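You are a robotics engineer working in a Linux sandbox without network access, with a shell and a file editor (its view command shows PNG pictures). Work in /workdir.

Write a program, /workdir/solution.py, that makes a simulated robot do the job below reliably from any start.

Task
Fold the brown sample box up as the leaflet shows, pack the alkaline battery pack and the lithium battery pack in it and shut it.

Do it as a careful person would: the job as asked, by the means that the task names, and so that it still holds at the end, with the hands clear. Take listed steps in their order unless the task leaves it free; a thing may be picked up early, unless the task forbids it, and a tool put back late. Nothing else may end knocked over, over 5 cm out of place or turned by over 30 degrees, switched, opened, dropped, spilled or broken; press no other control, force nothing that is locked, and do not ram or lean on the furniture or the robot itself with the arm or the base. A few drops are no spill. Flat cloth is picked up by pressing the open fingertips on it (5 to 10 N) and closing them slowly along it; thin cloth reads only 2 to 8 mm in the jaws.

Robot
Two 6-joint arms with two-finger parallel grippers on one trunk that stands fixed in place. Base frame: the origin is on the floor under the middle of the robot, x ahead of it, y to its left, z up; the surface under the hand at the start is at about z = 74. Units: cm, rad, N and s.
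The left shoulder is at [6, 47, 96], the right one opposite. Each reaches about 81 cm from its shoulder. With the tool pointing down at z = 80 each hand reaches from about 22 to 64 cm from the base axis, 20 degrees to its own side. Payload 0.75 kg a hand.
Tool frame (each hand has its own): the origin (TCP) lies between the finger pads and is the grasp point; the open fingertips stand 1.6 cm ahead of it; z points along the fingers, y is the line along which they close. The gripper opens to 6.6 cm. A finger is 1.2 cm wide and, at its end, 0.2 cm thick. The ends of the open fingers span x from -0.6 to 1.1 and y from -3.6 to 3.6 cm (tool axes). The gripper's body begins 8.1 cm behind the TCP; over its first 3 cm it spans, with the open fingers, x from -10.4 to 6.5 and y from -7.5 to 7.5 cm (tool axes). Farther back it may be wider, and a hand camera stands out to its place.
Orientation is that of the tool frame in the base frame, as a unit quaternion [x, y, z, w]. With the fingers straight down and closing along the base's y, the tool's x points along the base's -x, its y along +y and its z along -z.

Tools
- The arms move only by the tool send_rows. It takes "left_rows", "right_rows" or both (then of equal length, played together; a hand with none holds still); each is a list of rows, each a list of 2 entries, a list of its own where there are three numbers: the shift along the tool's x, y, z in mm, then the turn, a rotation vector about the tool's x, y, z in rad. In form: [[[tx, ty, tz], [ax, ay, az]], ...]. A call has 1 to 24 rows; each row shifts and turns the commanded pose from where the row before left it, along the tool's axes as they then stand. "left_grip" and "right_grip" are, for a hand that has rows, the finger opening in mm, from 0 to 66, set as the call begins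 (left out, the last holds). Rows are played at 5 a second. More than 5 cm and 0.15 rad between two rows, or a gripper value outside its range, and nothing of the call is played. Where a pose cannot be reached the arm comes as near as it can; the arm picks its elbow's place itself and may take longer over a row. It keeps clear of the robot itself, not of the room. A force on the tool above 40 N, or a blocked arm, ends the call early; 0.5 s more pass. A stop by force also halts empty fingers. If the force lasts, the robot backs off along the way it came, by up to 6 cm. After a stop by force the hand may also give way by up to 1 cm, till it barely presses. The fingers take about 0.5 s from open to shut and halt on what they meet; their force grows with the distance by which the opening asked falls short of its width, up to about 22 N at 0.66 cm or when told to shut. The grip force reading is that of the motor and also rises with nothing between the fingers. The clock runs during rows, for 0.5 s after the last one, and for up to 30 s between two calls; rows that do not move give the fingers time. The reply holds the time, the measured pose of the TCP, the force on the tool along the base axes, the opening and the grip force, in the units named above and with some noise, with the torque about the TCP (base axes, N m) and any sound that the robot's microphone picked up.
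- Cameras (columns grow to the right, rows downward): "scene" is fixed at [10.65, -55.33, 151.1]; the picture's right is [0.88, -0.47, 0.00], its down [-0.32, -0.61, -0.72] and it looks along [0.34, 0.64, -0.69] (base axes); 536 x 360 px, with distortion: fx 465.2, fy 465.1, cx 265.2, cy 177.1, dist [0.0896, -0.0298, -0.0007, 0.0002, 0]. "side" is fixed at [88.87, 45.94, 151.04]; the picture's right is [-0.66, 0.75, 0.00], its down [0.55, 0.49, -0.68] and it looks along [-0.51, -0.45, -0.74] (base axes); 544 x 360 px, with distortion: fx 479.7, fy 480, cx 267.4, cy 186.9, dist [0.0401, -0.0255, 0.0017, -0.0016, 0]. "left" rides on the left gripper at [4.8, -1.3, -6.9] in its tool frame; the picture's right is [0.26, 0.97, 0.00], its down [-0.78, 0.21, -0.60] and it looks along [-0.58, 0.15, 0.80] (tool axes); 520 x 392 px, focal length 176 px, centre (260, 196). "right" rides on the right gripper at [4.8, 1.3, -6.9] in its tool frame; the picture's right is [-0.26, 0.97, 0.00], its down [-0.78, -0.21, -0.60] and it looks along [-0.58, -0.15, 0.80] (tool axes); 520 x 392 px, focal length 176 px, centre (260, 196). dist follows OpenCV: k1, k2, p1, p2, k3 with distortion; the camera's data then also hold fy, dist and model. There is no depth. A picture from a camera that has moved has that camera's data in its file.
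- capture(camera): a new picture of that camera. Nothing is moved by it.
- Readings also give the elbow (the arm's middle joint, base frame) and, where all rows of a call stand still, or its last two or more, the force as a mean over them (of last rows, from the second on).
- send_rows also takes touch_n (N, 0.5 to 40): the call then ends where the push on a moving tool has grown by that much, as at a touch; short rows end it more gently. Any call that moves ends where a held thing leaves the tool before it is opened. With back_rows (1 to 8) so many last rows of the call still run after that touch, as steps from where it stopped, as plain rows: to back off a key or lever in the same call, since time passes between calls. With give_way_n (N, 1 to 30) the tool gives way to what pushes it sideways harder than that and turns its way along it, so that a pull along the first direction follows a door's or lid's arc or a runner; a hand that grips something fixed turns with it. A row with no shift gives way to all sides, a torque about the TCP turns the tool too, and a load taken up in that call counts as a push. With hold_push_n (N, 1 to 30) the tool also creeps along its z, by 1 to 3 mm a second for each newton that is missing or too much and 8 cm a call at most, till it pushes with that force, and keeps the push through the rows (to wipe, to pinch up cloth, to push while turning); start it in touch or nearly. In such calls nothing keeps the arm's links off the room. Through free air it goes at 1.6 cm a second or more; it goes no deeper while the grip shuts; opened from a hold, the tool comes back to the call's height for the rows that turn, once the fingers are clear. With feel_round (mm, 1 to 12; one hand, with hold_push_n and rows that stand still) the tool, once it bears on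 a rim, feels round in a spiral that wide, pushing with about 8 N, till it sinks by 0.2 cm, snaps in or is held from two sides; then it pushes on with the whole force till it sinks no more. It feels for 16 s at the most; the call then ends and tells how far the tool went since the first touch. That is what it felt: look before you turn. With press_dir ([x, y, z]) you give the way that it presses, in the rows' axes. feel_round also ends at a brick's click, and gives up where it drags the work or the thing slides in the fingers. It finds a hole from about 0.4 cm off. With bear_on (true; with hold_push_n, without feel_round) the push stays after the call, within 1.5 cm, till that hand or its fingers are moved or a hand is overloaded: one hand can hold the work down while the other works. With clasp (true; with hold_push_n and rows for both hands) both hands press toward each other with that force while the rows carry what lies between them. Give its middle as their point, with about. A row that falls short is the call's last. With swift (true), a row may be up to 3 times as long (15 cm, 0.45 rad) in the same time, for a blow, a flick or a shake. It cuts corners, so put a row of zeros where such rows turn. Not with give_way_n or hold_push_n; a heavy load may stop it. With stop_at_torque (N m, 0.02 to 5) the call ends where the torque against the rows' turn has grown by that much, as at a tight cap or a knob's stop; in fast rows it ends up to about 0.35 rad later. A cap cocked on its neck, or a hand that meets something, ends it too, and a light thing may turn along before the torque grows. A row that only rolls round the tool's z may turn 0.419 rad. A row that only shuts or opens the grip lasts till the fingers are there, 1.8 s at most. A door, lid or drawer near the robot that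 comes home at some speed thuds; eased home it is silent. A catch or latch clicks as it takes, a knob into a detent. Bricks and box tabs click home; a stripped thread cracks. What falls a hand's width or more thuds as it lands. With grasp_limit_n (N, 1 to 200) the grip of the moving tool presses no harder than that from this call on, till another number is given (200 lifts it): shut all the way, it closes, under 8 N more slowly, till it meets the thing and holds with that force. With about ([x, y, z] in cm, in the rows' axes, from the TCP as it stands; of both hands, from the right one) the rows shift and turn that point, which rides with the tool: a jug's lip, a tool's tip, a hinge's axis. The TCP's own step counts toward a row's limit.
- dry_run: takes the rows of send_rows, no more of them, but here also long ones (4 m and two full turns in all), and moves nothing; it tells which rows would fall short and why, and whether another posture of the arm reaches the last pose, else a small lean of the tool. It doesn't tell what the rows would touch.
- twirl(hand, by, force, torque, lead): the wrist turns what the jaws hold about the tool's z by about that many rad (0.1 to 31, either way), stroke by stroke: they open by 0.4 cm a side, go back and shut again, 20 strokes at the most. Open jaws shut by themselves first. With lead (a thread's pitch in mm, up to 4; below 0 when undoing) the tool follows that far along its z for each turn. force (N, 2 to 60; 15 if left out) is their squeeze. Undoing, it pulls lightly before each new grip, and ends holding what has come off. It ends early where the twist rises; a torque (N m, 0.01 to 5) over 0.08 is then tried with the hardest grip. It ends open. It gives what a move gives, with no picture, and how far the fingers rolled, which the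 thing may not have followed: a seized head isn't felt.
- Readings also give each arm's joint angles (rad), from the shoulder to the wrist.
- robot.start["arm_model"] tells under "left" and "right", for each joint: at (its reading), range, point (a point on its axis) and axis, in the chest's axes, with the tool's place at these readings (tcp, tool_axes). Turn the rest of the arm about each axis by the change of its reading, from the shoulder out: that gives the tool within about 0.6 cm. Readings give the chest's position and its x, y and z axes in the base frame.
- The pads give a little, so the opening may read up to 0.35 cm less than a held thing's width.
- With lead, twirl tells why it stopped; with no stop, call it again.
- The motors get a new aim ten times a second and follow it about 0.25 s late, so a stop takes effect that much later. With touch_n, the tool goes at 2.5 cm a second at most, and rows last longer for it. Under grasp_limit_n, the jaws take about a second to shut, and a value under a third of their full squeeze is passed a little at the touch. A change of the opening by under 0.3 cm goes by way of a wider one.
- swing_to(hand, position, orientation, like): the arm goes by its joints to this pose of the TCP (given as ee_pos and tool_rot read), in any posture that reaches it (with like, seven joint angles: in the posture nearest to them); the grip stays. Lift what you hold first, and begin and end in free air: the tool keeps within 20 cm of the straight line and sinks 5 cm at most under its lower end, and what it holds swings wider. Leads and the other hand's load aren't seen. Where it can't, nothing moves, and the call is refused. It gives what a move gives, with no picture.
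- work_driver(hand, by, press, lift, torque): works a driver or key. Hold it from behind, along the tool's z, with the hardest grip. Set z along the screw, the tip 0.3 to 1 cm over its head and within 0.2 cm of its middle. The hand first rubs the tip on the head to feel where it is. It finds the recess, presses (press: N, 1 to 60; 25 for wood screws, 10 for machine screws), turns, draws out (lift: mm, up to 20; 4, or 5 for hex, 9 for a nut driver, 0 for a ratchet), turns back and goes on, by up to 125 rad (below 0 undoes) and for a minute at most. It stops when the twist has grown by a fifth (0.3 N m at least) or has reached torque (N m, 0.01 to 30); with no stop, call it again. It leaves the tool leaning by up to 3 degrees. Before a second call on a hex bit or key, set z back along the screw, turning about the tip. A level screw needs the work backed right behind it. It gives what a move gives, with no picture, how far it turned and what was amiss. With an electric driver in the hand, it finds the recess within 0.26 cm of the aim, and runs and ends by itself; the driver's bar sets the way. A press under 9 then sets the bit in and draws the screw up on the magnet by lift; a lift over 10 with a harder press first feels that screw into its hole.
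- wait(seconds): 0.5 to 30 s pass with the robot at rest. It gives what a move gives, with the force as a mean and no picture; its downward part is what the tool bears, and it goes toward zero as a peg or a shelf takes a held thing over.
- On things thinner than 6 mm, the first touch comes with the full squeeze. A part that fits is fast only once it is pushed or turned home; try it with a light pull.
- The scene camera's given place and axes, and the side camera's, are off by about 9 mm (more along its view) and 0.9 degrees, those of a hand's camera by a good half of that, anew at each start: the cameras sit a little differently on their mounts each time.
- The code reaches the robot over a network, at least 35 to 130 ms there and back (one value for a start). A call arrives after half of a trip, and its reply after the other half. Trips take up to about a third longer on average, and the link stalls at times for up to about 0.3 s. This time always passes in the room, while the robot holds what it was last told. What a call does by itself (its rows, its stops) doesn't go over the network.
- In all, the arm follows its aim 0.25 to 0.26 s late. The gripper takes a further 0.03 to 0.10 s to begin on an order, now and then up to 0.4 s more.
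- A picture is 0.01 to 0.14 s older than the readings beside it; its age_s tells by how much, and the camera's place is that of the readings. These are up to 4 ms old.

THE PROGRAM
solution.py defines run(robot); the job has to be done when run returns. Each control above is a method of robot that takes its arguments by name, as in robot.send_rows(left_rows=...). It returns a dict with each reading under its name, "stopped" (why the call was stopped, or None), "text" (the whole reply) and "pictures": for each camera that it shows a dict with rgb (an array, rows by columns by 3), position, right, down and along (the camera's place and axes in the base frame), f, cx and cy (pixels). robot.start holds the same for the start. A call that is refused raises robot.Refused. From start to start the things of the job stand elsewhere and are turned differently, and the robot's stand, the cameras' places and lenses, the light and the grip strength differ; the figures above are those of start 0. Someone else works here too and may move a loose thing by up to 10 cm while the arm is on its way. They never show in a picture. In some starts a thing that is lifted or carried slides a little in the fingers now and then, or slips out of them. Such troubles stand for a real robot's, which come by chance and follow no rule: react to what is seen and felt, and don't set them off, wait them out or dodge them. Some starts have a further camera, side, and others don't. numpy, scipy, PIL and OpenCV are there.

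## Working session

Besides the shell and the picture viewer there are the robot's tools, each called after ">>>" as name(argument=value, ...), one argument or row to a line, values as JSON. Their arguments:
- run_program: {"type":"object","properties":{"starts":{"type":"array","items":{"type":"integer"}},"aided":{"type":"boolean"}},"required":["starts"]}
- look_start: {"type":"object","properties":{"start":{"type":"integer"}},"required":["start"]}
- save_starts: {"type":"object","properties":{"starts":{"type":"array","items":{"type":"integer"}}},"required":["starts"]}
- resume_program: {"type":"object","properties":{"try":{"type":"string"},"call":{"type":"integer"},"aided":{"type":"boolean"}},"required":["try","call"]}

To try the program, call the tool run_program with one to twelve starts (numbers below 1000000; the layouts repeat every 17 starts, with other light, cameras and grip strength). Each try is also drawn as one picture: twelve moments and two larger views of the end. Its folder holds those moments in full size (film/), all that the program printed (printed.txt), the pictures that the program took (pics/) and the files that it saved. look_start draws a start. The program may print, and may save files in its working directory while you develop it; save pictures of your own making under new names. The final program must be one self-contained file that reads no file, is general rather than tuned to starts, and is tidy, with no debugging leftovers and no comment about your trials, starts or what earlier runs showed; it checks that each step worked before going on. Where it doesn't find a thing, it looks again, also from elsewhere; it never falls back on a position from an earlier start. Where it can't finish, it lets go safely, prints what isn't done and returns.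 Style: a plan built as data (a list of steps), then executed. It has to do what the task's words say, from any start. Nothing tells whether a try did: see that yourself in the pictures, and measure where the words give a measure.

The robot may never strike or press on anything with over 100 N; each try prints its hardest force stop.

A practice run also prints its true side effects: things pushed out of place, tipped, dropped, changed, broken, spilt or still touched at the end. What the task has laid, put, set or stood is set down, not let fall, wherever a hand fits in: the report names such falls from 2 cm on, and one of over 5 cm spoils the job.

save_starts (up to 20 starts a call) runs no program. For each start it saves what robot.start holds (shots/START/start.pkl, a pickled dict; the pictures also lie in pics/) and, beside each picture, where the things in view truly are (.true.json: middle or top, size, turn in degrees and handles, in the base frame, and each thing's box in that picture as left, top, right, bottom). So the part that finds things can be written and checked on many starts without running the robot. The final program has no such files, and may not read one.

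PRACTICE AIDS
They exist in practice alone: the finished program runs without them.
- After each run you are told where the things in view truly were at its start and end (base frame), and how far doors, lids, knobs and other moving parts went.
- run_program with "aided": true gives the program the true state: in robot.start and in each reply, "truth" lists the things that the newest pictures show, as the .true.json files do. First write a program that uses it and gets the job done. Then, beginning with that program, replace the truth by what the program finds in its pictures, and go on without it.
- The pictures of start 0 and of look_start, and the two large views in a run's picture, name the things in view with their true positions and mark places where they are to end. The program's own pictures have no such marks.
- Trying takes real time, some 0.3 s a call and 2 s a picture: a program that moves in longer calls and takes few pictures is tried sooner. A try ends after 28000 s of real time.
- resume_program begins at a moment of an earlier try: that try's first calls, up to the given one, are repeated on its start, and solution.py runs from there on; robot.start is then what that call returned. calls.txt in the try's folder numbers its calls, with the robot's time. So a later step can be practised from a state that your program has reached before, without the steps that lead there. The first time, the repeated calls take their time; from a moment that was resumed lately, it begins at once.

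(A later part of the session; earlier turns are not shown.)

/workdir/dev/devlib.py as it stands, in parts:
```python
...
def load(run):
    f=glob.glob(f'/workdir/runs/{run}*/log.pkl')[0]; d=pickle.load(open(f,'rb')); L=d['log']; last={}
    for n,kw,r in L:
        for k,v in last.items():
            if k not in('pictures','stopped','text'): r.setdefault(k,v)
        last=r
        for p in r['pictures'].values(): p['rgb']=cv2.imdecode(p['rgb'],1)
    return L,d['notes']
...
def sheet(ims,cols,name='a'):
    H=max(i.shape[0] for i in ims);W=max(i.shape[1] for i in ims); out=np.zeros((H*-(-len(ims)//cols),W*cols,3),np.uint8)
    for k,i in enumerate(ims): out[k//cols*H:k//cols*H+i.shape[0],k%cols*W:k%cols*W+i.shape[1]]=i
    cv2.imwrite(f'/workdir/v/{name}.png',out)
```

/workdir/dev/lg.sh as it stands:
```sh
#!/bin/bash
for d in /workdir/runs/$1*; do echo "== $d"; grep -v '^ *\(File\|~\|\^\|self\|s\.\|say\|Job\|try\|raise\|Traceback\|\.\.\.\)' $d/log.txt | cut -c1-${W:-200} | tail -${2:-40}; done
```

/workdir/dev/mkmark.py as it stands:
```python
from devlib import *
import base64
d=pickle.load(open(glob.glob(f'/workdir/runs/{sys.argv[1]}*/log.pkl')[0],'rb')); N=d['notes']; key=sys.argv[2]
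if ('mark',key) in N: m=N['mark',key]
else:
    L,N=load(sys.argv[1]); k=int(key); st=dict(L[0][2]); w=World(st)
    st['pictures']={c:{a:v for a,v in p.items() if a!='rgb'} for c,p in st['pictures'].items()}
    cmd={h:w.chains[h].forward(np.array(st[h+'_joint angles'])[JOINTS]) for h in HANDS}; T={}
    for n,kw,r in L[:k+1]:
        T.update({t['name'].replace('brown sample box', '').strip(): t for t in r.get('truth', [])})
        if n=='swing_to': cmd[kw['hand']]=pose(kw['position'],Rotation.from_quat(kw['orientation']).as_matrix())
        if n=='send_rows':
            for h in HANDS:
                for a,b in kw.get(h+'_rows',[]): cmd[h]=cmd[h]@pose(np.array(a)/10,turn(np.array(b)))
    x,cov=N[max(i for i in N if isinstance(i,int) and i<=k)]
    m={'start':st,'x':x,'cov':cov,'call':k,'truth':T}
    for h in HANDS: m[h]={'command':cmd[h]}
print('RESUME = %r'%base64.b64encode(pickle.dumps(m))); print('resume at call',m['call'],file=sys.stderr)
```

```bash
cd /workdir/dev; W=170 ./lg.sh 037 400 | grep -v '^   look' | sed 's/ [34][0-9]\.[0-9] -\?[0-9]*\.[0-9] -\?1[78][0-9]//' | awk '/STEP 14/{f=1} f||/MARK|Fail/' | awk '/STEP 16/{f=1} {if(f) gsub(/ (lbe|lfe|rbe|rfe|ls|rs)=[0-9]*/,""); print}'
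```

```text
MARK 13 #191 t442 | fw=28 lbe=85 lfe=88 ls=82 rbe=90 rfe=92 rs=92 wt=55
MARK 14 #200 t462 | fw=48 lbe=85 lfe=88 ls=82 rbe=90 rfe=92 rs=92 wt=54
STEP 14 lock_front ()
  l 0.0 -7.8 3.9 e -0.1 0.3 0.3 F 5 -7 7 #204 t470 | fw=72 iw=3 lbe=85 lfe=88 ls=82 rbe=90 rfe=92 rs=92 wt=77
  l 0.0 -7.1 3.8 e 0.0 0.2 0.2 F 6 -10 6 #205 t472 | fw=81 iw=3 lbe=85 lfe=88 ls=82 rbe=90 rfe=92 rs=92 wt=73
  l 0.0 -6.8 3.6 e -0.1 0.1 -0.0 F 5 -6 6 #206 t473 | fw=84 iw=8 lbe=85 lfe=93 ls=87 rbe=90 rfe=92 rs=92 wt=87
  l 0.0 -6.6 2.9 e -0.1 -0.0 0.1 F 6 -9 14 #207 t475 | fw=88 iw=17 lbe=85 lfe=96 ls=92 rbe=90 rfe=92 rs=92 wt=97
  l -0.0 -6.6 1.9 e 0.4 -0.0 -0.8 F 5 -6 6 #208 t476 | fw=88 iw=51 lbe=85 lfe=91 ls=92 rbe=90 rfe=91 rs=92 wt=98
  !! 209 stopped in row 4 (left hand): the held thing left the tool; the commanded pose is now the measured one
  l 0.0 -6.9 1.2 e 0.4 0.2 -0.1 F -3 8 -8 #210 t479 tilt1 | fw=88 iw=70 lbe=85 lfe=89 ls=89 rbe=90 rfe=89 rs=92 wt=90
  l 0.0 -7.2 0.9 e 0.3 0.4 0.3 F -3 6 -0 #211 t480 tilt1 | fw=88 iw=84 lbe=85 lfe=89 ls=88 rbe=90 rfe=89 rs=92 wt=81
  l 0.0 -7.4 0.8 e 0.2 0.2 0.1 F 1 0 7 #212 t482 | fw=90 iw=109 lbe=85 lfe=90 ls=88 rbe=90 rfe=90 rs=92 wt=71
  l 0.2 -7.1 0.9 e 0.1 -0.1 -0.2 F -4 6 0 #214 t487 | fw=90 iw=107 lbe=85 lfe=90 ls=88 rbe=90 rfe=90 rs=92 wt=70
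  l 0.2 -7.3 7.1 e -0.3 0.4 1.0 F 0 -0 -6 #215 t488 | fw=90 iw=107 lbe=85 lfe=90 ls=88 rbe=90 rfe=90 rs=92 wt=70
MARK 15 #216 t488 | fw=90 iw=107 lbe=85 lfe=90 ls=88 rbe=90 rfe=90 rs=92 wt=70
STEP 15 press_roll ()
  l 0.0 -7.2 4.1 e 0.0 -0.4 0.0 F -5 6 18 #220 t496 | fw=89 iw=107 lbe=85 lfe=89 ls=88 rbe=90 rfe=90 rs=92 wt=70
  l 0.0 -8.7 9.1 e -0.1 0.3 1.0 F -8 9 -3 #222 t501 | fw=89 iw=106 lbe=85 lfe=89 ls=88 rbe=90 rfe=90 rs=92 wt=70
MARK 16 #223 t501 | fw=89 iw=106 lbe=85 lfe=89 ls=88 rbe=90 rfe=90 rs=92 wt=70
STEP 16 raise_back ()
  l -0.0 2.0 0.6 e 0.0 0.0 -0.0 F -5 7 13 #229 t511 | fw=52 iw=62 wt=55
  r -0.0 27.1 0.4 e -0.2 -0.3 0.4 F 3 1 5 #233 t518 | fw=52 iw=62 wt=55
  r -0.0 26.3 0.4 e -0.1 -1.0 0.5 F 8 4 2 #234 t519 | fw=52 iw=62 wt=55
  r -0.0 6.2 21.2 e 0.1 -0.2 0.9 F 8 9 -4 #235 t524 | fw=52 iw=62 wt=55
  r -0.0 25.5 14.1 e -0.1 0.1 0.5 F 0 -1 -6 #237 t532 | fw=52 iw=62 wt=55
  r 0.0 27.1 0.4 e 0.0 -0.2 0.2 F 5 2 4 #242 t537 | fw=52 iw=62 wt=55
  r -0.0 26.3 0.4 e -0.0 -0.4 0.2 F 8 9 4 #243 t538 | fw=51 iw=62 wt=55
  r -0.0 4.3 21.4 e 0.1 -0.1 0.6 F 8 11 -5 #244 t542 | fw=51 iw=62 wt=55
  r 0.0 25.2 14.6 e -0.2 0.1 0.7 F -0 0 -6 #246 t550 | fw=51 iw=62 wt=55
  r -0.0 27.1 0.4 e 0.1 -0.1 0.1 F -3 -1 7 #251 t555 | fw=51 iw=62 wt=55
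  r 0.0 26.3 0.4 e 0.1 -0.4 0.1 F 9 10 5 #252 t556 | fw=51 iw=62 wt=55
  r -0.0 2.5 21.1 e 0.1 0.0 0.5 F 9 12 -3 #253 t561 | fw=51 iw=62 wt=55
  r -0.0 24.8 15.2 e -0.3 0.1 0.5 F 1 -0 -6 #255 t569 | fw=51 iw=62 wt=55
  r 0.0 27.1 0.4 e 0.3 -0.0 0.1 F 5 3 14 #260 t574 | fw=51 iw=62 wt=55
  r -0.0 26.3 0.4 e 0.1 -0.4 0.1 F 11 12 10 #261 t575 | fw=51 iw=62 wt=55
  r 0.0 2.5 21.1 e 0.3 -0.1 -0.0 F 10 11 -4 #262 t580 | fw=51 iw=62 wt=55
  r 0.0 24.8 15.2 e -0.2 0.1 0.6 F 1 -0 -6 #264 t588 | fw=51 iw=62 wt=55
<run_path>.Failed: the back does not stay up
```

```bash
cd /workdir/dev; ls ../runs/037*/pics | grep png | tr '\n' ' '; python3 - <<'E'
import cv2,numpy as np
im=cv2.imread('/workdir/runs/035_start6/pics/253_left.png')
a=cv2.resize(im[0:200,240:380],None,fx=5,fy=5,interpolation=cv2.INTER_CUBIC); a=(255*(a/255.)**.7).astype(np.uint8)
import glob
fs=sorted(glob.glob('/workdir/runs/037_start6/pics/*_left.png'))
from devlib import *
L,N=load('037')
for i,(n,kw,r) in enumerate(L):
    if n=='capture': print(i+177,kw,end='; ')
b=L[219-177][2]['pictures']['left']['rgb'][...,::-1]
b=cv2.resize(b[100:300,130:390],None,fx=3.5,fy=3.5,interpolation=cv2.INTER_CUBIC); b=(255*(b/255.)**.7).astype(np.uint8)
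sheet([a,b],2)
E
```

```text
223_left.png 226_right.png 230_left.png 238_left.png 241_left.png 248_left.png 251_left.png 265_left.png 268_left.png 272_left.png 277_left.png 282_right.png 288_right.png 291_right.png 298_right.png 301_right.png 307_right.png 310_right.png 317_right.png 180 {'camera': 'right'}; 184 {'camera': 'left'}; 191 {'camera': 'left'}; 194 {'camera': 'left'}; 200 {'camera': 'left'}; 203 {'camera': 'left'}; 216 {'camera': 'left'}; 219 {'camera': 'left'}; 223 {'camera': 'left'}; 228 {'camera': 'left'}; 232 {'camera': 'right'}; 238 {'camera': 'right'}; 241 {'camera': 'right'}; 247 {'camera': 'right'}; 250 {'camera': 'right'}; 256 {'camera': 'right'}; 259 {'camera': 'right'}; 265 {'camera': 'right'}; 
```

View /workdir/v/a.png

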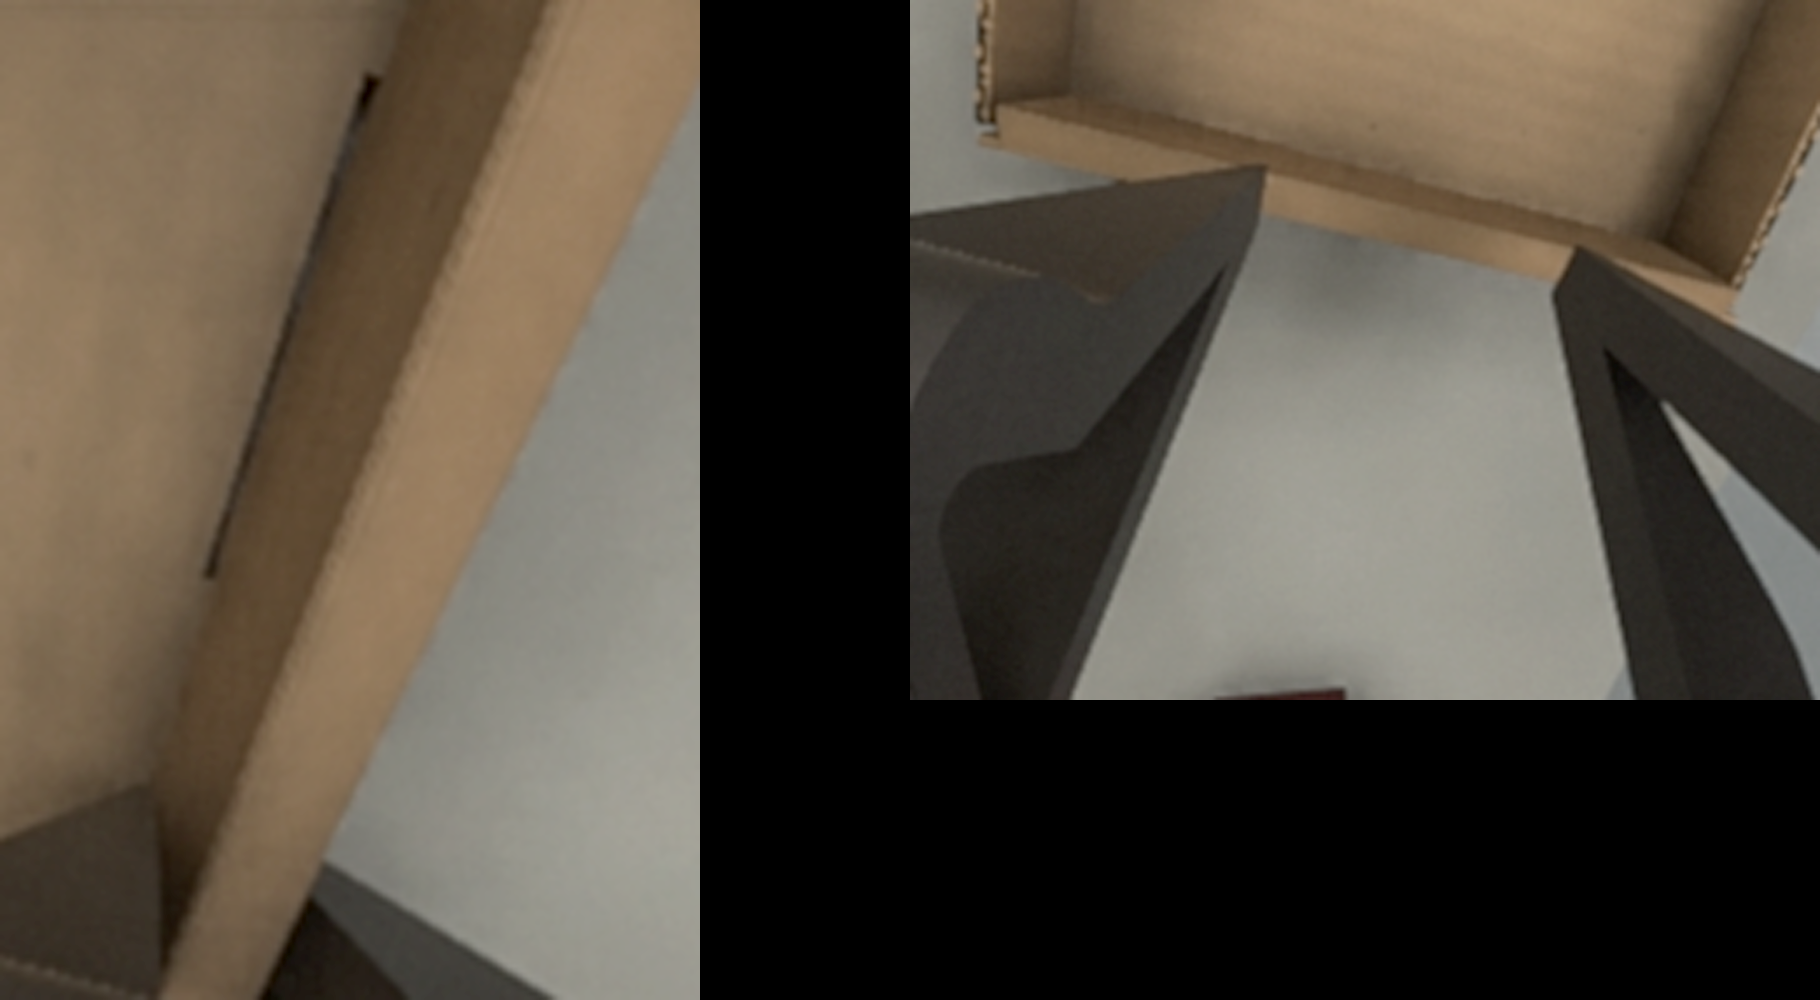

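```bash
cd /workdir/dev; ls -la; wc -l *.py; cat build.sh; cat x8.py; cat xlib.py
```

```text
total 164
drwxr-xr-x 3 agent agent  4096 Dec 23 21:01 .
drwxr-xr-x 9 agent agent  4096 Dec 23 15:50 ..
-rw-r--r-- 1 agent agent  4443 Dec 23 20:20 a_geom.py
-rw-r--r-- 1 agent agent   525 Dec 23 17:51 an8.py
-rw-r--r-- 1 agent agent   724 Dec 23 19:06 an9.py
-rw-r--r-- 1 agent agent  2408 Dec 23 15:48 b_arm.py
-rwxr-xr-x 1 agent agent   266 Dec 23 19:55 build.sh
-rw-r--r-- 1 agent agent  8319 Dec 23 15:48 c_world.py
-rw-r--r-- 1 agent agent  1676 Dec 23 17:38 clear.py
-rw-r--r-- 1 agent agent 10336 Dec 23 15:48 d_fit.py
-rw-r--r-- 1 agent agent  1668 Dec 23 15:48 devlib.py
-rw-r--r-- 1 agent agent  8276 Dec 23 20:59 e_move.py
-rw-r--r-- 1 agent agent  8557 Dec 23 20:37 g_hands.py
-rw-r--r-- 1 agent agent 15045 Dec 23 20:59 h_steps.py
-rwxr-xr-x 1 agent agent   192 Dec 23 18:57 lg.sh
-rw-r--r-- 1 agent agent   567 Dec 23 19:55 m1.py
-rw-r--r-- 1 agent agent  1112 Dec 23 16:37 mkmark.py
-rw-r--r-- 1 agent agent  3569 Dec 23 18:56 mock.py
-rw-r--r-- 1 agent agent   939 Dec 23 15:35 mont.py
-rw-r--r-- 1 agent agent  1392 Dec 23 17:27 o1.py
drwxr-xr-x 2 agent agent  4096 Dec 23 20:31 old
-rw-r--r-- 1 agent agent  2314 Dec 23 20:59 rec.py
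-rw-r--r-- 1 agent agent   820 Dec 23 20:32 t1.py
-rw-r--r-- 1 agent agent   298 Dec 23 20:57 t2.py
-rw-r--r-- 1 agent agent   284 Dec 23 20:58 t3.py
-rw-r--r-- 1 agent agent  1331 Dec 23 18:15 x10.py
-rw-r--r-- 1 agent agent   642 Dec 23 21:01 x8.py
-rw-r--r-- 1 agent agent  4548 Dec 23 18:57 xlib.py
  146 a_geom.py
   10 an8.py
   10 an9.py
   53 b_arm.py
  173 c_world.py
   25 clear.py
  190 d_fit.py
   27 devlib.py
  165 e_move.py
  172 g_hands.py
  288 h_steps.py
   11 m1.py
   18 mkmark.py
   59 mock.py
   13 mont.py
   25 o1.py
   40 rec.py
   15 t1.py
    5 t2.py
    8 t3.py
   21 x10.py
    6 x8.py
   73 xlib.py
 1553 total
#!/bin/bash
# usage: [R="run mark"] build.sh files...
cd /workdir/dev; cat [a-z]_*.py rec.py "$@" > ../solution.py
if [ -n "$R" ]; then python3 mkmark.py $R >> ../solution.py; fi
echo "STOP = ${STOP:-99}" >> ../solution.py
python3 -m py_compile ../solution.py; date
PLAN = [(Job.bring, (2,)), (Job.loosen, ("side", 1)), (Job.loosen, ("side", -1)), (Job.stand_up, ("side", -1, 150, 80)), (Job.stand_up, ("side", 1, 146, 80))]
PLAN += [(Job.turn_ear, a) for a in ((1, -1), (1, 1), (-1, 1), (-1, -1))] + [(Job.square_side, (1,)), (Job.square_side, (-1,)), (Job.raise_front, ())]
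PLAN += [(Job.crimp, ("top", -0.5, (18, 92, 7), 5)), (Job.set_front, ()), (Job.lock_front, ()), (Job.press_roll, ())]
PLAN += [(Job.raise_back, ()), (Job.twist_wing, (1,)), (Job.pinch_wing, (1,)), (Job.twist_wing, (-1,)), (Job.pinch_wing, (-1,)), (Job.crimp_flap, ())]
def run2(s):
    s.steps(PLAN[:STOP]); s.snap('scene', 'side')
VERBOSE = True
def mkstance(d):
    a = Stance(EX); a.__dict__.update(d); return a
class Dev(Job):
    """aided job: hinge angles from the truth"""
    def __init__(s, robot):
        s.r = robot
        if RESUME:
            st = pickle.loads(base64.b64decode(RESUME)); robot.start = dict(st['start'], **{k: v for k, v in robot.start.items() if k != 'pictures'})
            rig = Rig(robot); rig.world.x, rig.world.cov = st['x'], st['cov']; robot.base = st['call']; robot.truth = dict(st['truth'], **robot.truth)
            for h in HANDS: rig.arms[h].__dict__.update(st[h])
            Job.__init__(s, rig); s.holding = st.get('holding', {}); s.done = st.get('done', 0); s.room = st['room']; s.holding = {h: (mkstance(a), p) for h, (a, p) in s.holding.items()}
            return
        rig = Rig(robot); w = s.world = rig.world; s.done = 0
        w.place_box(*true_box(robot.truth), 0.1, 0.006)
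        Job.__init__(s, rig)
        vs = {c: View(c, p, rig.joints, rig.widths) for c, p in robot.start['pictures'].items()}
        for h in HANDS: say('mount', calibrate_mount(w, vs[h]))
        for c in vs: s.fit(vs[c])
        for h in HANDS: rig.swing(h, rig.tool(h))
        s.measure_room(); say(s.room)
    def mark(s, name):
        st = dict(s.r.start); st['pictures'] = {c: {k: v for k, v in p.items() if k != 'rgb'} for c, p in st['pictures'].items()}
        d = {'start': st, 'x': s.world.x.copy(), 'cov': s.world.cov.copy(), 'call': s.r.base + len(s.r.log) - 1, 'truth': dict(s.r.truth), 'holding': {h: (dict(a.__dict__), p) for h, (a, p) in s.holding.items()}, 'room': s.room, 'done': s.done}
        for h in HANDS: d[h] = {k: np.copy(v) for k, v in s.rig.arms[h].__dict__.items() if isinstance(v, np.ndarray)}
        s.r.notes['mark', name] = d; say('MARK', name, s.r.state())
    def sync(s):
        for n, t in s.r.fresh.items():
            if n in TRUE_NAME and 'now' in t: s.world.expect(TRUE_NAME[n], t['now'], .5)
    def fit(s, v):
        w = s.world; prior = (w.x.copy(), w.cov.copy()); s.sync()
        if '' in s.r.fresh:
            t = true_box(s.r.fresh); b = w.part('box')
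            if np.hypot(t[0] - b[0], t[1] - b[1]) > 1.5 or abs(np.sin(t[2] - b[5])) > .08: say('  REPLACED', b); w.place_box(*t, .5, .02)
        w.box_may_have_moved(.4, .02)
        x, cov, sh = fit_box(w, v)
        if sh > .5: w.x, w.cov = x, cov
        s.r.notes[len(s.r.log) - 1] = (w.x.copy(), w.cov.copy(), prior)
        if sh < .8 or VERBOSE: say('   look', v.camera, '%.2f %.1f %.1f %.2f %.1f' % (sh, *w.part('box')[:3], np.degrees(w.part('box')[5])), s.r.state())
    def look(s, hand, hinge=None, guess=None):
        s.fit(s.rig.view(hand))
    def snap(s, *cams):
        for c in cams:
            if c in s.r.start['pictures']: s.rig.view(c); s.r.notes[len(s.r.log) - 1] = (s.world.x.copy(), s.world.cov.copy())
    def follow(s, hand, *aims, **kw):
        Job.follow(s, hand, *aims, **kw)
        if not kw.get('free') and not aims[-1].by_joints and (VERBOSE or any(a.press.any() for a in aims)): s.tell(hand, aims)
    def braced(s, hand, *aims):
        Job.braced(s, hand, *aims); s.tell(hand, aims)
    def tell(s, hand, aims):
        B = s.world.box(); tip = lambda t: apply(inverse(B) @ t, [PAD_X, 0, TIP_Z]); a = aims[-1]
        say(' ', hand[0], '%.1f %.1f %.1f e %.1f %.1f %.1f F %.0f %.0f %.0f' % (*tip(a.tool), *(tip(s.rig.tool(hand)) - tip(a.tool)), *(B[:3, :3].T @ s.rig.reply[hand + '_ft_force'])), s.r.state())
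    def steps(s, plan):
        for i, (f, a) in enumerate(plan):
            if i < s.done: continue
            say('STEP', i, f.__name__, a); f(s, *a); s.done = i + 1; s.mark(str(i + 1))
def run(robot):
    robot = Rec(robot)
    try: run2(Dev(robot))
    except Exception: say(traceback.format_exc()); print(traceback.format_exc()[-120:])
    finally: robot.save()
def seen_tool(s, hand):
    """tool pose in the box frame from the hand camera alone"""
    w = s.world; v = s.rig.view(hand); keep = w.x.copy(), w.cov.copy(), w.spreads['jitter']
    s.sync(); w.spreads['jitter'] = [.4] * 3 + [.03] * 3; w.box_may_have_moved(.3, .02)
    x, cov, sh = fit_box(w, v); T = inverse(w.box(x)) @ w.camera(v, x) @ inverse(w.mount(hand, x))
    s.r.notes[len(s.r.log) - 1] = (x, cov)
    w.x, w.cov, w.spreads['jitter'] = keep
    return T, sh
def tips(T, w):
    """lowest inner corner of both fingers, sorted by x"""
    P = [min((apply(T, [PAD_X + k * PAD_HALF, s * w / 2, TIP_Z]) for k in (1, -1)), key=lambda p: p[2]) for s in (1, -1)]
    return np.array(sorted(P, key=lambda p: p[0]))
```

```bash
cd /workdir/dev; cat h_steps.py
```

```text
# ---------------------------------------------------------------- the steps

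ROLL = ("front", "top", "inner")
STATION, WIDTH = {"side": 0.0, "wing": 17.5}, {"side": 3.75, "wing": 2.9}


def rolled(angle):
    """The way that a panel of the front wall's roll points when it has turned by this angle in all."""
    return sind(angle) * EZ - cosd(angle) * EY


def on_roll(angles, along):
    """The point on the inner wall's middle line that lies so far beyond its crease."""
    front, top, inner = np.cumsum(angles)
    return hinge_point("front") + WALL * rolled(front) + (TOP_Y - INNER_Y) * rolled(top) + along * rolled(inner)


class Job(Hands):

    def measure_room(self):
        """The blank as it lies shows where the table is free: how far ahead its near and far side are worked."""
        ahead = apply(self.world.box(), EDGE_POINTS)[:, 0]
        self.room = {1: np.clip(ahead.min() + 13, 38, 41.5), -1: min(38, ahead.max() - 16.5)}

    def angle(self, hinge):
        return self.world.angles()[hinge]

    def bring(self, station):
        """Draw the box with both hands till it lies across the robot with this place along it straight ahead."""
        goal = pose((self.room[-1], station * self.near[0], TABLE_Z), turn(np.pi * EZ * (self.bow == "left")))
        for _ in range(4):
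            spots = {hand: min((np.array([x, y, CARD]) for x in (0, -5, 5)),
                               key=lambda spot: max(abs(apply(self.world.box(), spot)[0] - 38), 6))
                     for hand, y in ((self.bow, -10 if self.angle("front") < 10 else -1), (self.stern, 19))}
            miss = gap(self.world.box(), goal)
            if np.linalg.norm(miss[:2]) < 1.8 and abs(miss[5]) < 0.06:
                return
            for hand in sorted(HANDS, key=lambda hand: hand not in self.holding):
                self.follow(hand, *self.rise(hand, 9),
                            self.touch(hand, apply(self.world.box(), spots[hand] + 8 * EZ), 4.0, by_joints=True), width=0)
                self.look(hand)
            start = self.world.box()
            down = -10 * EZ
            self.rig.move({hand: [self.touch(hand, apply(start, spot + EZ), 2.0), self.touch(hand, apply(start, spot), 0.5),
                                  self.touch(hand, apply(start, spot), 0.5, down)] for hand, spot in spots.items()})
            count = int(np.linalg.norm(miss[:2]) + 25 * abs(miss[5])) // 2 + 2
            stages = [blend(start, goal, share) for share in np.arange(1, count + 1) / count]
            self.rig.move({hand: [self.touch(hand, apply(stage, spot), 5.0, down + 4 * unit(apply(goal, spot) - apply(start, spot)))
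                                  for stage in stages] for hand, spot in spots.items()})
            self.rig.move({hand: self.rise(hand, 9) for hand in HANDS})
            self.world.place_box(*goal[:2, 3], rotvec_of(goal[:3, :3])[2], 1.0, 0.05)
            self.look(self.bow)
            self.look(self.stern)
        raise Failed("the box does not come to the place where both hands reach it")

    def loosen(self, part, s):
        """Pin a side or a wing and tilt the rest up from it: with that leverage friction is enough."""
        hinge, station, width = (part, s * int(self.near[0])), STATION[part], WIDTH[part]
        crease = abs(hinge_point(hinge)[0])
        lever = Lever(hinge, -2 * crease - width, station)
        for push in (10, 13, 8, 13, None):
            if self.angle(hinge) >= 12:
                return
            if push is None:
                raise Failed(f"the {hinge} does not come off the table")
            self.stand_aside(self.bow, station - 14)
            self.hold(self.stern, (crease + 0.95) * hinge[1], station, width=0)
            self.stroke(self.bow, Stance(-EY, -28, 7 * lever.out, 5.0, lever.out), lever, 0, 48, [(0, push)], 3)
            self.follow(self.stern, *self.rise(self.stern, 9))
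            self.look(self.stern, hinge, 20)

    def fold(self, hand, stance, lever, top, enough, pushes):
        """Overfold a panel so that its crease takes a set, and let it spring back."""
        for extra in (0, 5, 10, 10, None):
            start = self.angle(lever.hinge)
            if start >= enough:
                return
            if extra is None:
                raise Failed(f"the {lever.hinge} does not stay up")
            self.stroke(hand, stance, lever, start, top + extra, pushes, 5)
            self.look(hand, lever.hinge, 0.62 * (top + extra - 10))

    def stand_up(self, part, s, top, enough):
        """Fold a side or a wing up while the other hand pins the card beside it."""
        hand, holder = (self.bow, self.stern) if part == "side" else (self.stern, self.bow)
        way, station = self.inward[hand], STATION[part]
        self.stand_aside(hand, station - 14 * way[1])
        self.hold(holder, 0, station + 2.5 * way[1], width=4.5)
        self.slide(holder, self.room[s])
        lever = Lever((part, s * int(self.near[0])), WIDTH[part], station - 3.2 * way[1])
        self.fold(hand, Stance(-way, -25, 10 * lever.out, 4.5, lever.out), lever, top, enough, [(30, 9), (60, 0)])

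    def turn_ear(self, s, e):
        """Push an ear round, low down so that its side does not tip in."""
        room, s = self.room[s], s * int(self.near[0])
        ear = ("ear", s, e)
        hand, holder = (self.bow, self.stern) if e < 0 else (self.stern, self.bow)
        self.stand_aside(hand, 14 * e)
        self.hold(holder, 0, -2.5 * e, width=4.5)
        self.slide(holder, room)
        stance = Stance(e * EY, -25, 7 * s * EX, 4.5, s * EX)

        def ray(angle):
            return cosd(angle) * e * EY - sind(angle) * s * EX

        def tip(angle, height=0.75):
            return np.array([s * (SIDE_X + 0.1), e * EAR_Y, height]) + 3.3 * ray(angle - 4 - 10 * abs(sind(angle)))

        for top in (140, 145, 150, 150, None):
            start = self.angle(ear)
            if start >= 75:
                return
            if top is None:
                raise Failed(f"the {ear} does not stay in")
            self.come(hand, stance, tip(start - 30, 6))
            self.look(hand)
            self.follow(hand, self.aim(stance, tip(start - 30), 1.5),
                        *[self.aim(stance, tip(a), 0.7, 2 * ray(a + 90)) for a in np.arange(top, start, -15)[::-1]])
            self.rig.wait(5)
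            self.follow(hand, *[self.aim(stance, tip(a)) for a in (top - 20, 100, 70)], self.aim(stance, tip(60, 7), 2.0))
            self.look(hand, ear, 85)

    def square_side(self, s):
        """Turning the ears leaves a side leaning out; push it upright again."""
        lever = Lever(("side", s * int(self.near[0])), 3.75, -3.2)
        self.stand_aside(self.bow, -14)
        self.hold(self.stern, 0, 2.5, width=4.5)
        self.slide(self.stern, self.room[-1])
        stance = Stance(-EY, -25, 10 * lever.out, 4.5, lever.out)
        self.come(self.bow, stance, lever.pivot + 2.5 * lever.out + 5.5 * EZ)
        self.look(self.bow)
        self.follow(self.bow, *[self.aim(stance, lever.pivot + out * lever.out + up * EZ, pace, -push * lever.out) for out, up, pace, push in
                                ((2.2, 2.7, 2.0, 0), (0.1, 2.7, 0.6, 2), (0.1, 2.7, 0.6, 2), (1.6, 2.7, 0.8, 0), (1.6, 6.5, 2.0, 0))])
        self.look(self.bow, lever.hinge, 82)

    def raise_front(self):
        self.stand_aside(self.bow, -14)
        self.hold(self.stern, 0, 4.0, width=4.0, back=30)
        lever = Lever("front", 7.77)
        if self.angle("front") < 10:
            self.stroke(self.bow, Stance(self.near, 0, 10 * lever.out, 4.5, lever.out), lever, 0, 50, [(8, 12), (25, 4)], 3)
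            self.look(self.bow, "front", 20)
        self.fold(self.bow, Stance(self.near, 0, 20 * lever.out, 4.5, lever.out), lever, 92, 38, [(30, 4), (60, 0)])

    def roll_angles(self):
        return np.array([self.angle(hinge) for hinge in ROLL])

    def crimp(self, hinge, reach, goal, force):
        """Grip the inner wall and bend a crease of the roll at the fingertips, so that rolling will not load the ears."""
        hand, start = self.bow, self.roll_angles()

        def grip(angles, back=0.0, force=0.0, pace=1.0):
            slope = max(sum(angles), 60)
            return self.aim(Stance(self.near, 0, (slope - 90) * EY), on_roll(angles, reach + back), pace,
                            -force * rolled(sum(angles[:ROLL.index(hinge)]) + 90))

        self.hold(self.stern, 0, 5.5, width=4.0, back=35)
        self.come(hand, Stance(self.near, 0, (max(sum(start), 60) - 90) * EY, 3.6), on_roll(start, 5.5))
        self.look(hand)
        self.follow(hand, grip(start))
        self.follow(hand, *[grip(start)] * 4, width=0)
        self.braced(hand, grip(0.7 * start + 0.3 * np.array(goal), force=0.7 * force), grip(goal, force=force))
        self.rig.wait(5)
        rest = np.array([max(goal[0], 22), *np.maximum(0.63 * (np.array(goal[1:]) - 10), 0)])
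        self.braced(hand, grip(rest))
        self.follow(hand, *[grip(rest)] * 3, grip(rest, 5.5 - reach, pace=2.0), width=3.4)
        self.look(hand, hinge, rest[ROLL.index(hinge)])

    def set_front(self):
        lever = Lever("front", 4.0)
        self.fold(self.bow, Stance(self.near, 0, 15 * lever.out, 6.0, lever.out), lever, 84, 36, [(30, 7), (60, 0)])

    def lock_front(self):
        """One finger rolls the inner wall over while the other backs the front wall; then they squeeze its tabs home."""
        hand, start = self.bow, self.roll_angles()
        rolling = Stance(self.near, 0, -42 * EY, 3.1, EY)
        first = on_roll(start, 2.4) - 0.15 * rolled(sum(start) + 90)
        away = -rolled(sum(start) + 90)

        def astride(lean, outer, width, z, down, inward, pace=0.4):
            return self.aim(Stance(self.near, 0, -lean * EY, width, -EY), (0, outer, z), pace, inward * EY - down * EZ)

        self.come(hand, rolling, first + 1.8 * away + 2 * EZ, 11)
        self.look(hand)
        self.braced(hand, self.aim(rolling, first + 1.5 * away), self.aim(rolling, first, 0.6),
                    astride(42, -9.0, 3.1, 2.85, 1, 4, 0.6))
        self.braced(hand, astride(42, -8.3, 3.1, 2.8, 1, 4))
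        self.braced(hand, astride(25, -8.25, 3.1, 2.9, 5, 2, 0.6))
        self.braced(hand, astride(10, -8.15, 3.1, 2.6, 9, 1, 0.6))
        self.braced(hand, astride(0, -8.1, 3.1, 1.9, 10, 1, 0.6))
        self.follow(hand, *[astride(0, -8.0, 2.2, 1.2, 8, 1)] * 3, width=2.2)
        self.follow(hand, *[astride(0, -7.9, 1.5, 0.9, 9, 1)] * 3, width=1.5)
        self.follow(hand, *[astride(0, -7.85, 1.0, 0.8, 10, 1)] * 4, width=0)
        self.rig.wait(3)
        self.follow(hand, *[Aim(self.rig.tool(hand), 1.0, -4 * EZ)] * 3, width=4)
        self.follow(hand, *self.rise(hand, 7))
        self.look(hand)

    def press_roll(self):
        stance = Stance(EY, 15, width=5.0)
        self.come(self.bow, stance, (0, -7.2, 6), 7)
        self.look(self.bow)
        self.follow(self.bow, self.aim(stance, (0, -7.2, 4.2), 1.0), self.aim(stance, (0, -7.2, 3.95), 0.5, -17 * EZ))
        self.rig.wait(2)
        self.follow(self.bow, *self.rise(self.bow, 9))
        self.look(self.bow)

    def raise_back(self):
        self.stand_aside(self.stern, 30)
        self.hold(self.bow, 0, 2.0, width=4.5)
        lever = Lever("back", 20.85)
        self.fold(self.stern, Stance(self.near, 0, 10 * lever.out, 4.5, lever.out), lever, 88, 38, [(8, 7), (25, 3), (60, 0)])

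    def lid(self):
        """The lid's place in the box frame, and the ways along it toward the flap and out of its inner face."""
        place = panel_poses(self.world.angles())["lid"]
        return place, place[:3, 1], place[:3, 2]

    def along_lid(self, tool, width):
        """Bring the stern hand to a pose at the lid from beyond the flap's end, and look on the way."""
        def standing_off(distance):
            return self.aim_at(pose(distance * self.lid()[1]) @ tool(), 3.0, by_joints=distance > 8)

        self.follow(self.stern, *self.rise(self.stern, 12), standing_off(10))
        self.follow(self.stern, standing_off(7.5), width=width, free=True)
        self.look(self.stern)
        self.follow(self.stern, standing_off(4), self.aim_at(tool(), 1.0))

    def leave_lid(self, width):
        tool = self.rig.tool(self.stern)
        way = self.world.box()[:3, :3] @ self.lid()[1]
        self.follow(self.stern, *[Aim(tool)] * 3, Aim(pose(4 * way) @ tool, 1.5), width=width)

    def twist_wing(self, s):
        """Grip a wing by its end and roll the hand about its crease."""
        hand, wing = self.stern, ("wing", s * int(self.near[0]))

        def grip(angle):
            place, along, inner = self.lid()
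            ray = cosd(angle) * wing[1] * EX + sind(angle) * inner
            return pointing(apply(place, (wing[1] * WING_X, 22.4, CARD / 2)) + 2.0 * ray, -along - 0.25 * ray, s * ray)

        self.hold(self.bow, 0, 2.0, width=4.5)
        self.slide(self.bow, self.room[s])
        start = self.angle(wing)
        self.along_lid(lambda: grip(start), 2.6)
        self.follow(hand, *[self.aim_at(grip(start))] * 4, width=0)
        self.braced(hand, *[self.aim_at(grip(a), 1.0) for a in np.linspace(start, 120, 7)[1:]])
        self.rig.wait(5)
        self.braced(hand, *[self.aim_at(grip(a), 1.0) for a in (100, 85, 70)])
        self.leave_lid(1.6)
        self.look(hand, wing, 68)

    def pinch_wing(self, s, slant=20):
        """Squeeze a wing down on the lid, with the jaws so slanted that it stops short of lying flat."""
        hand, wing = self.stern, ("wing", s * int(self.near[0]))

        def jaws():
            place, along, inner = self.lid()
            out = wing[1] * EX
            closing, across = cosd(slant) * inner + sind(slant) * out, cosd(slant) * out - sind(slant) * inner
            return pointing(apply(place, (wing[1] * WING_X, 21.0, CARD / 2)) + 1.1 * closing - 0.2 * across, -along, s * across)

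        self.hold(self.bow, 0, 2.0, width=4.5)
        self.along_lid(jaws, 5.4)
        self.follow(hand, *[self.aim_at(jaws())] * 4, width=0)
        self.rig.wait(4)
        self.look(hand)
        self.leave_lid(5.6)
        self.look(hand, wing, 93)

    def crimp_flap(self):
        hand, lever, start = self.stern, Lever("back", FLAP_Y - END_Y), self.angle("back") + self.angle("lid")

        def grip(angle, slope, along=0.5, force=0.0, pace=1.5):
            return self.aim(Stance(self.near, 0, (90 - slope) * EY), lever.edge(angle) + along * lever.ray(slope), pace,
                            -force * lever.ray(angle + 90))

        self.hold(self.bow, 0, 2.0, width=4.5)
        self.come(hand, Stance(self.near, 0, 45 * EY, 4.5), lever.edge(start) + 4.5 * lever.ray(start), 14)
        self.look(hand)
        self.follow(hand, grip(start, 45))
        self.follow(hand, *[grip(start, 45)] * 4, width=0)
        self.braced(hand, grip(start, 65, force=1.5), grip(18, 135, force=1.5))
        self.rig.wait(5)
        self.braced(hand, grip(25, 92))
        self.follow(hand, *[grip(25, 92)] * 3, grip(25, 92, 5.0), width=4)
        self.look(hand, "flap", 66)
```

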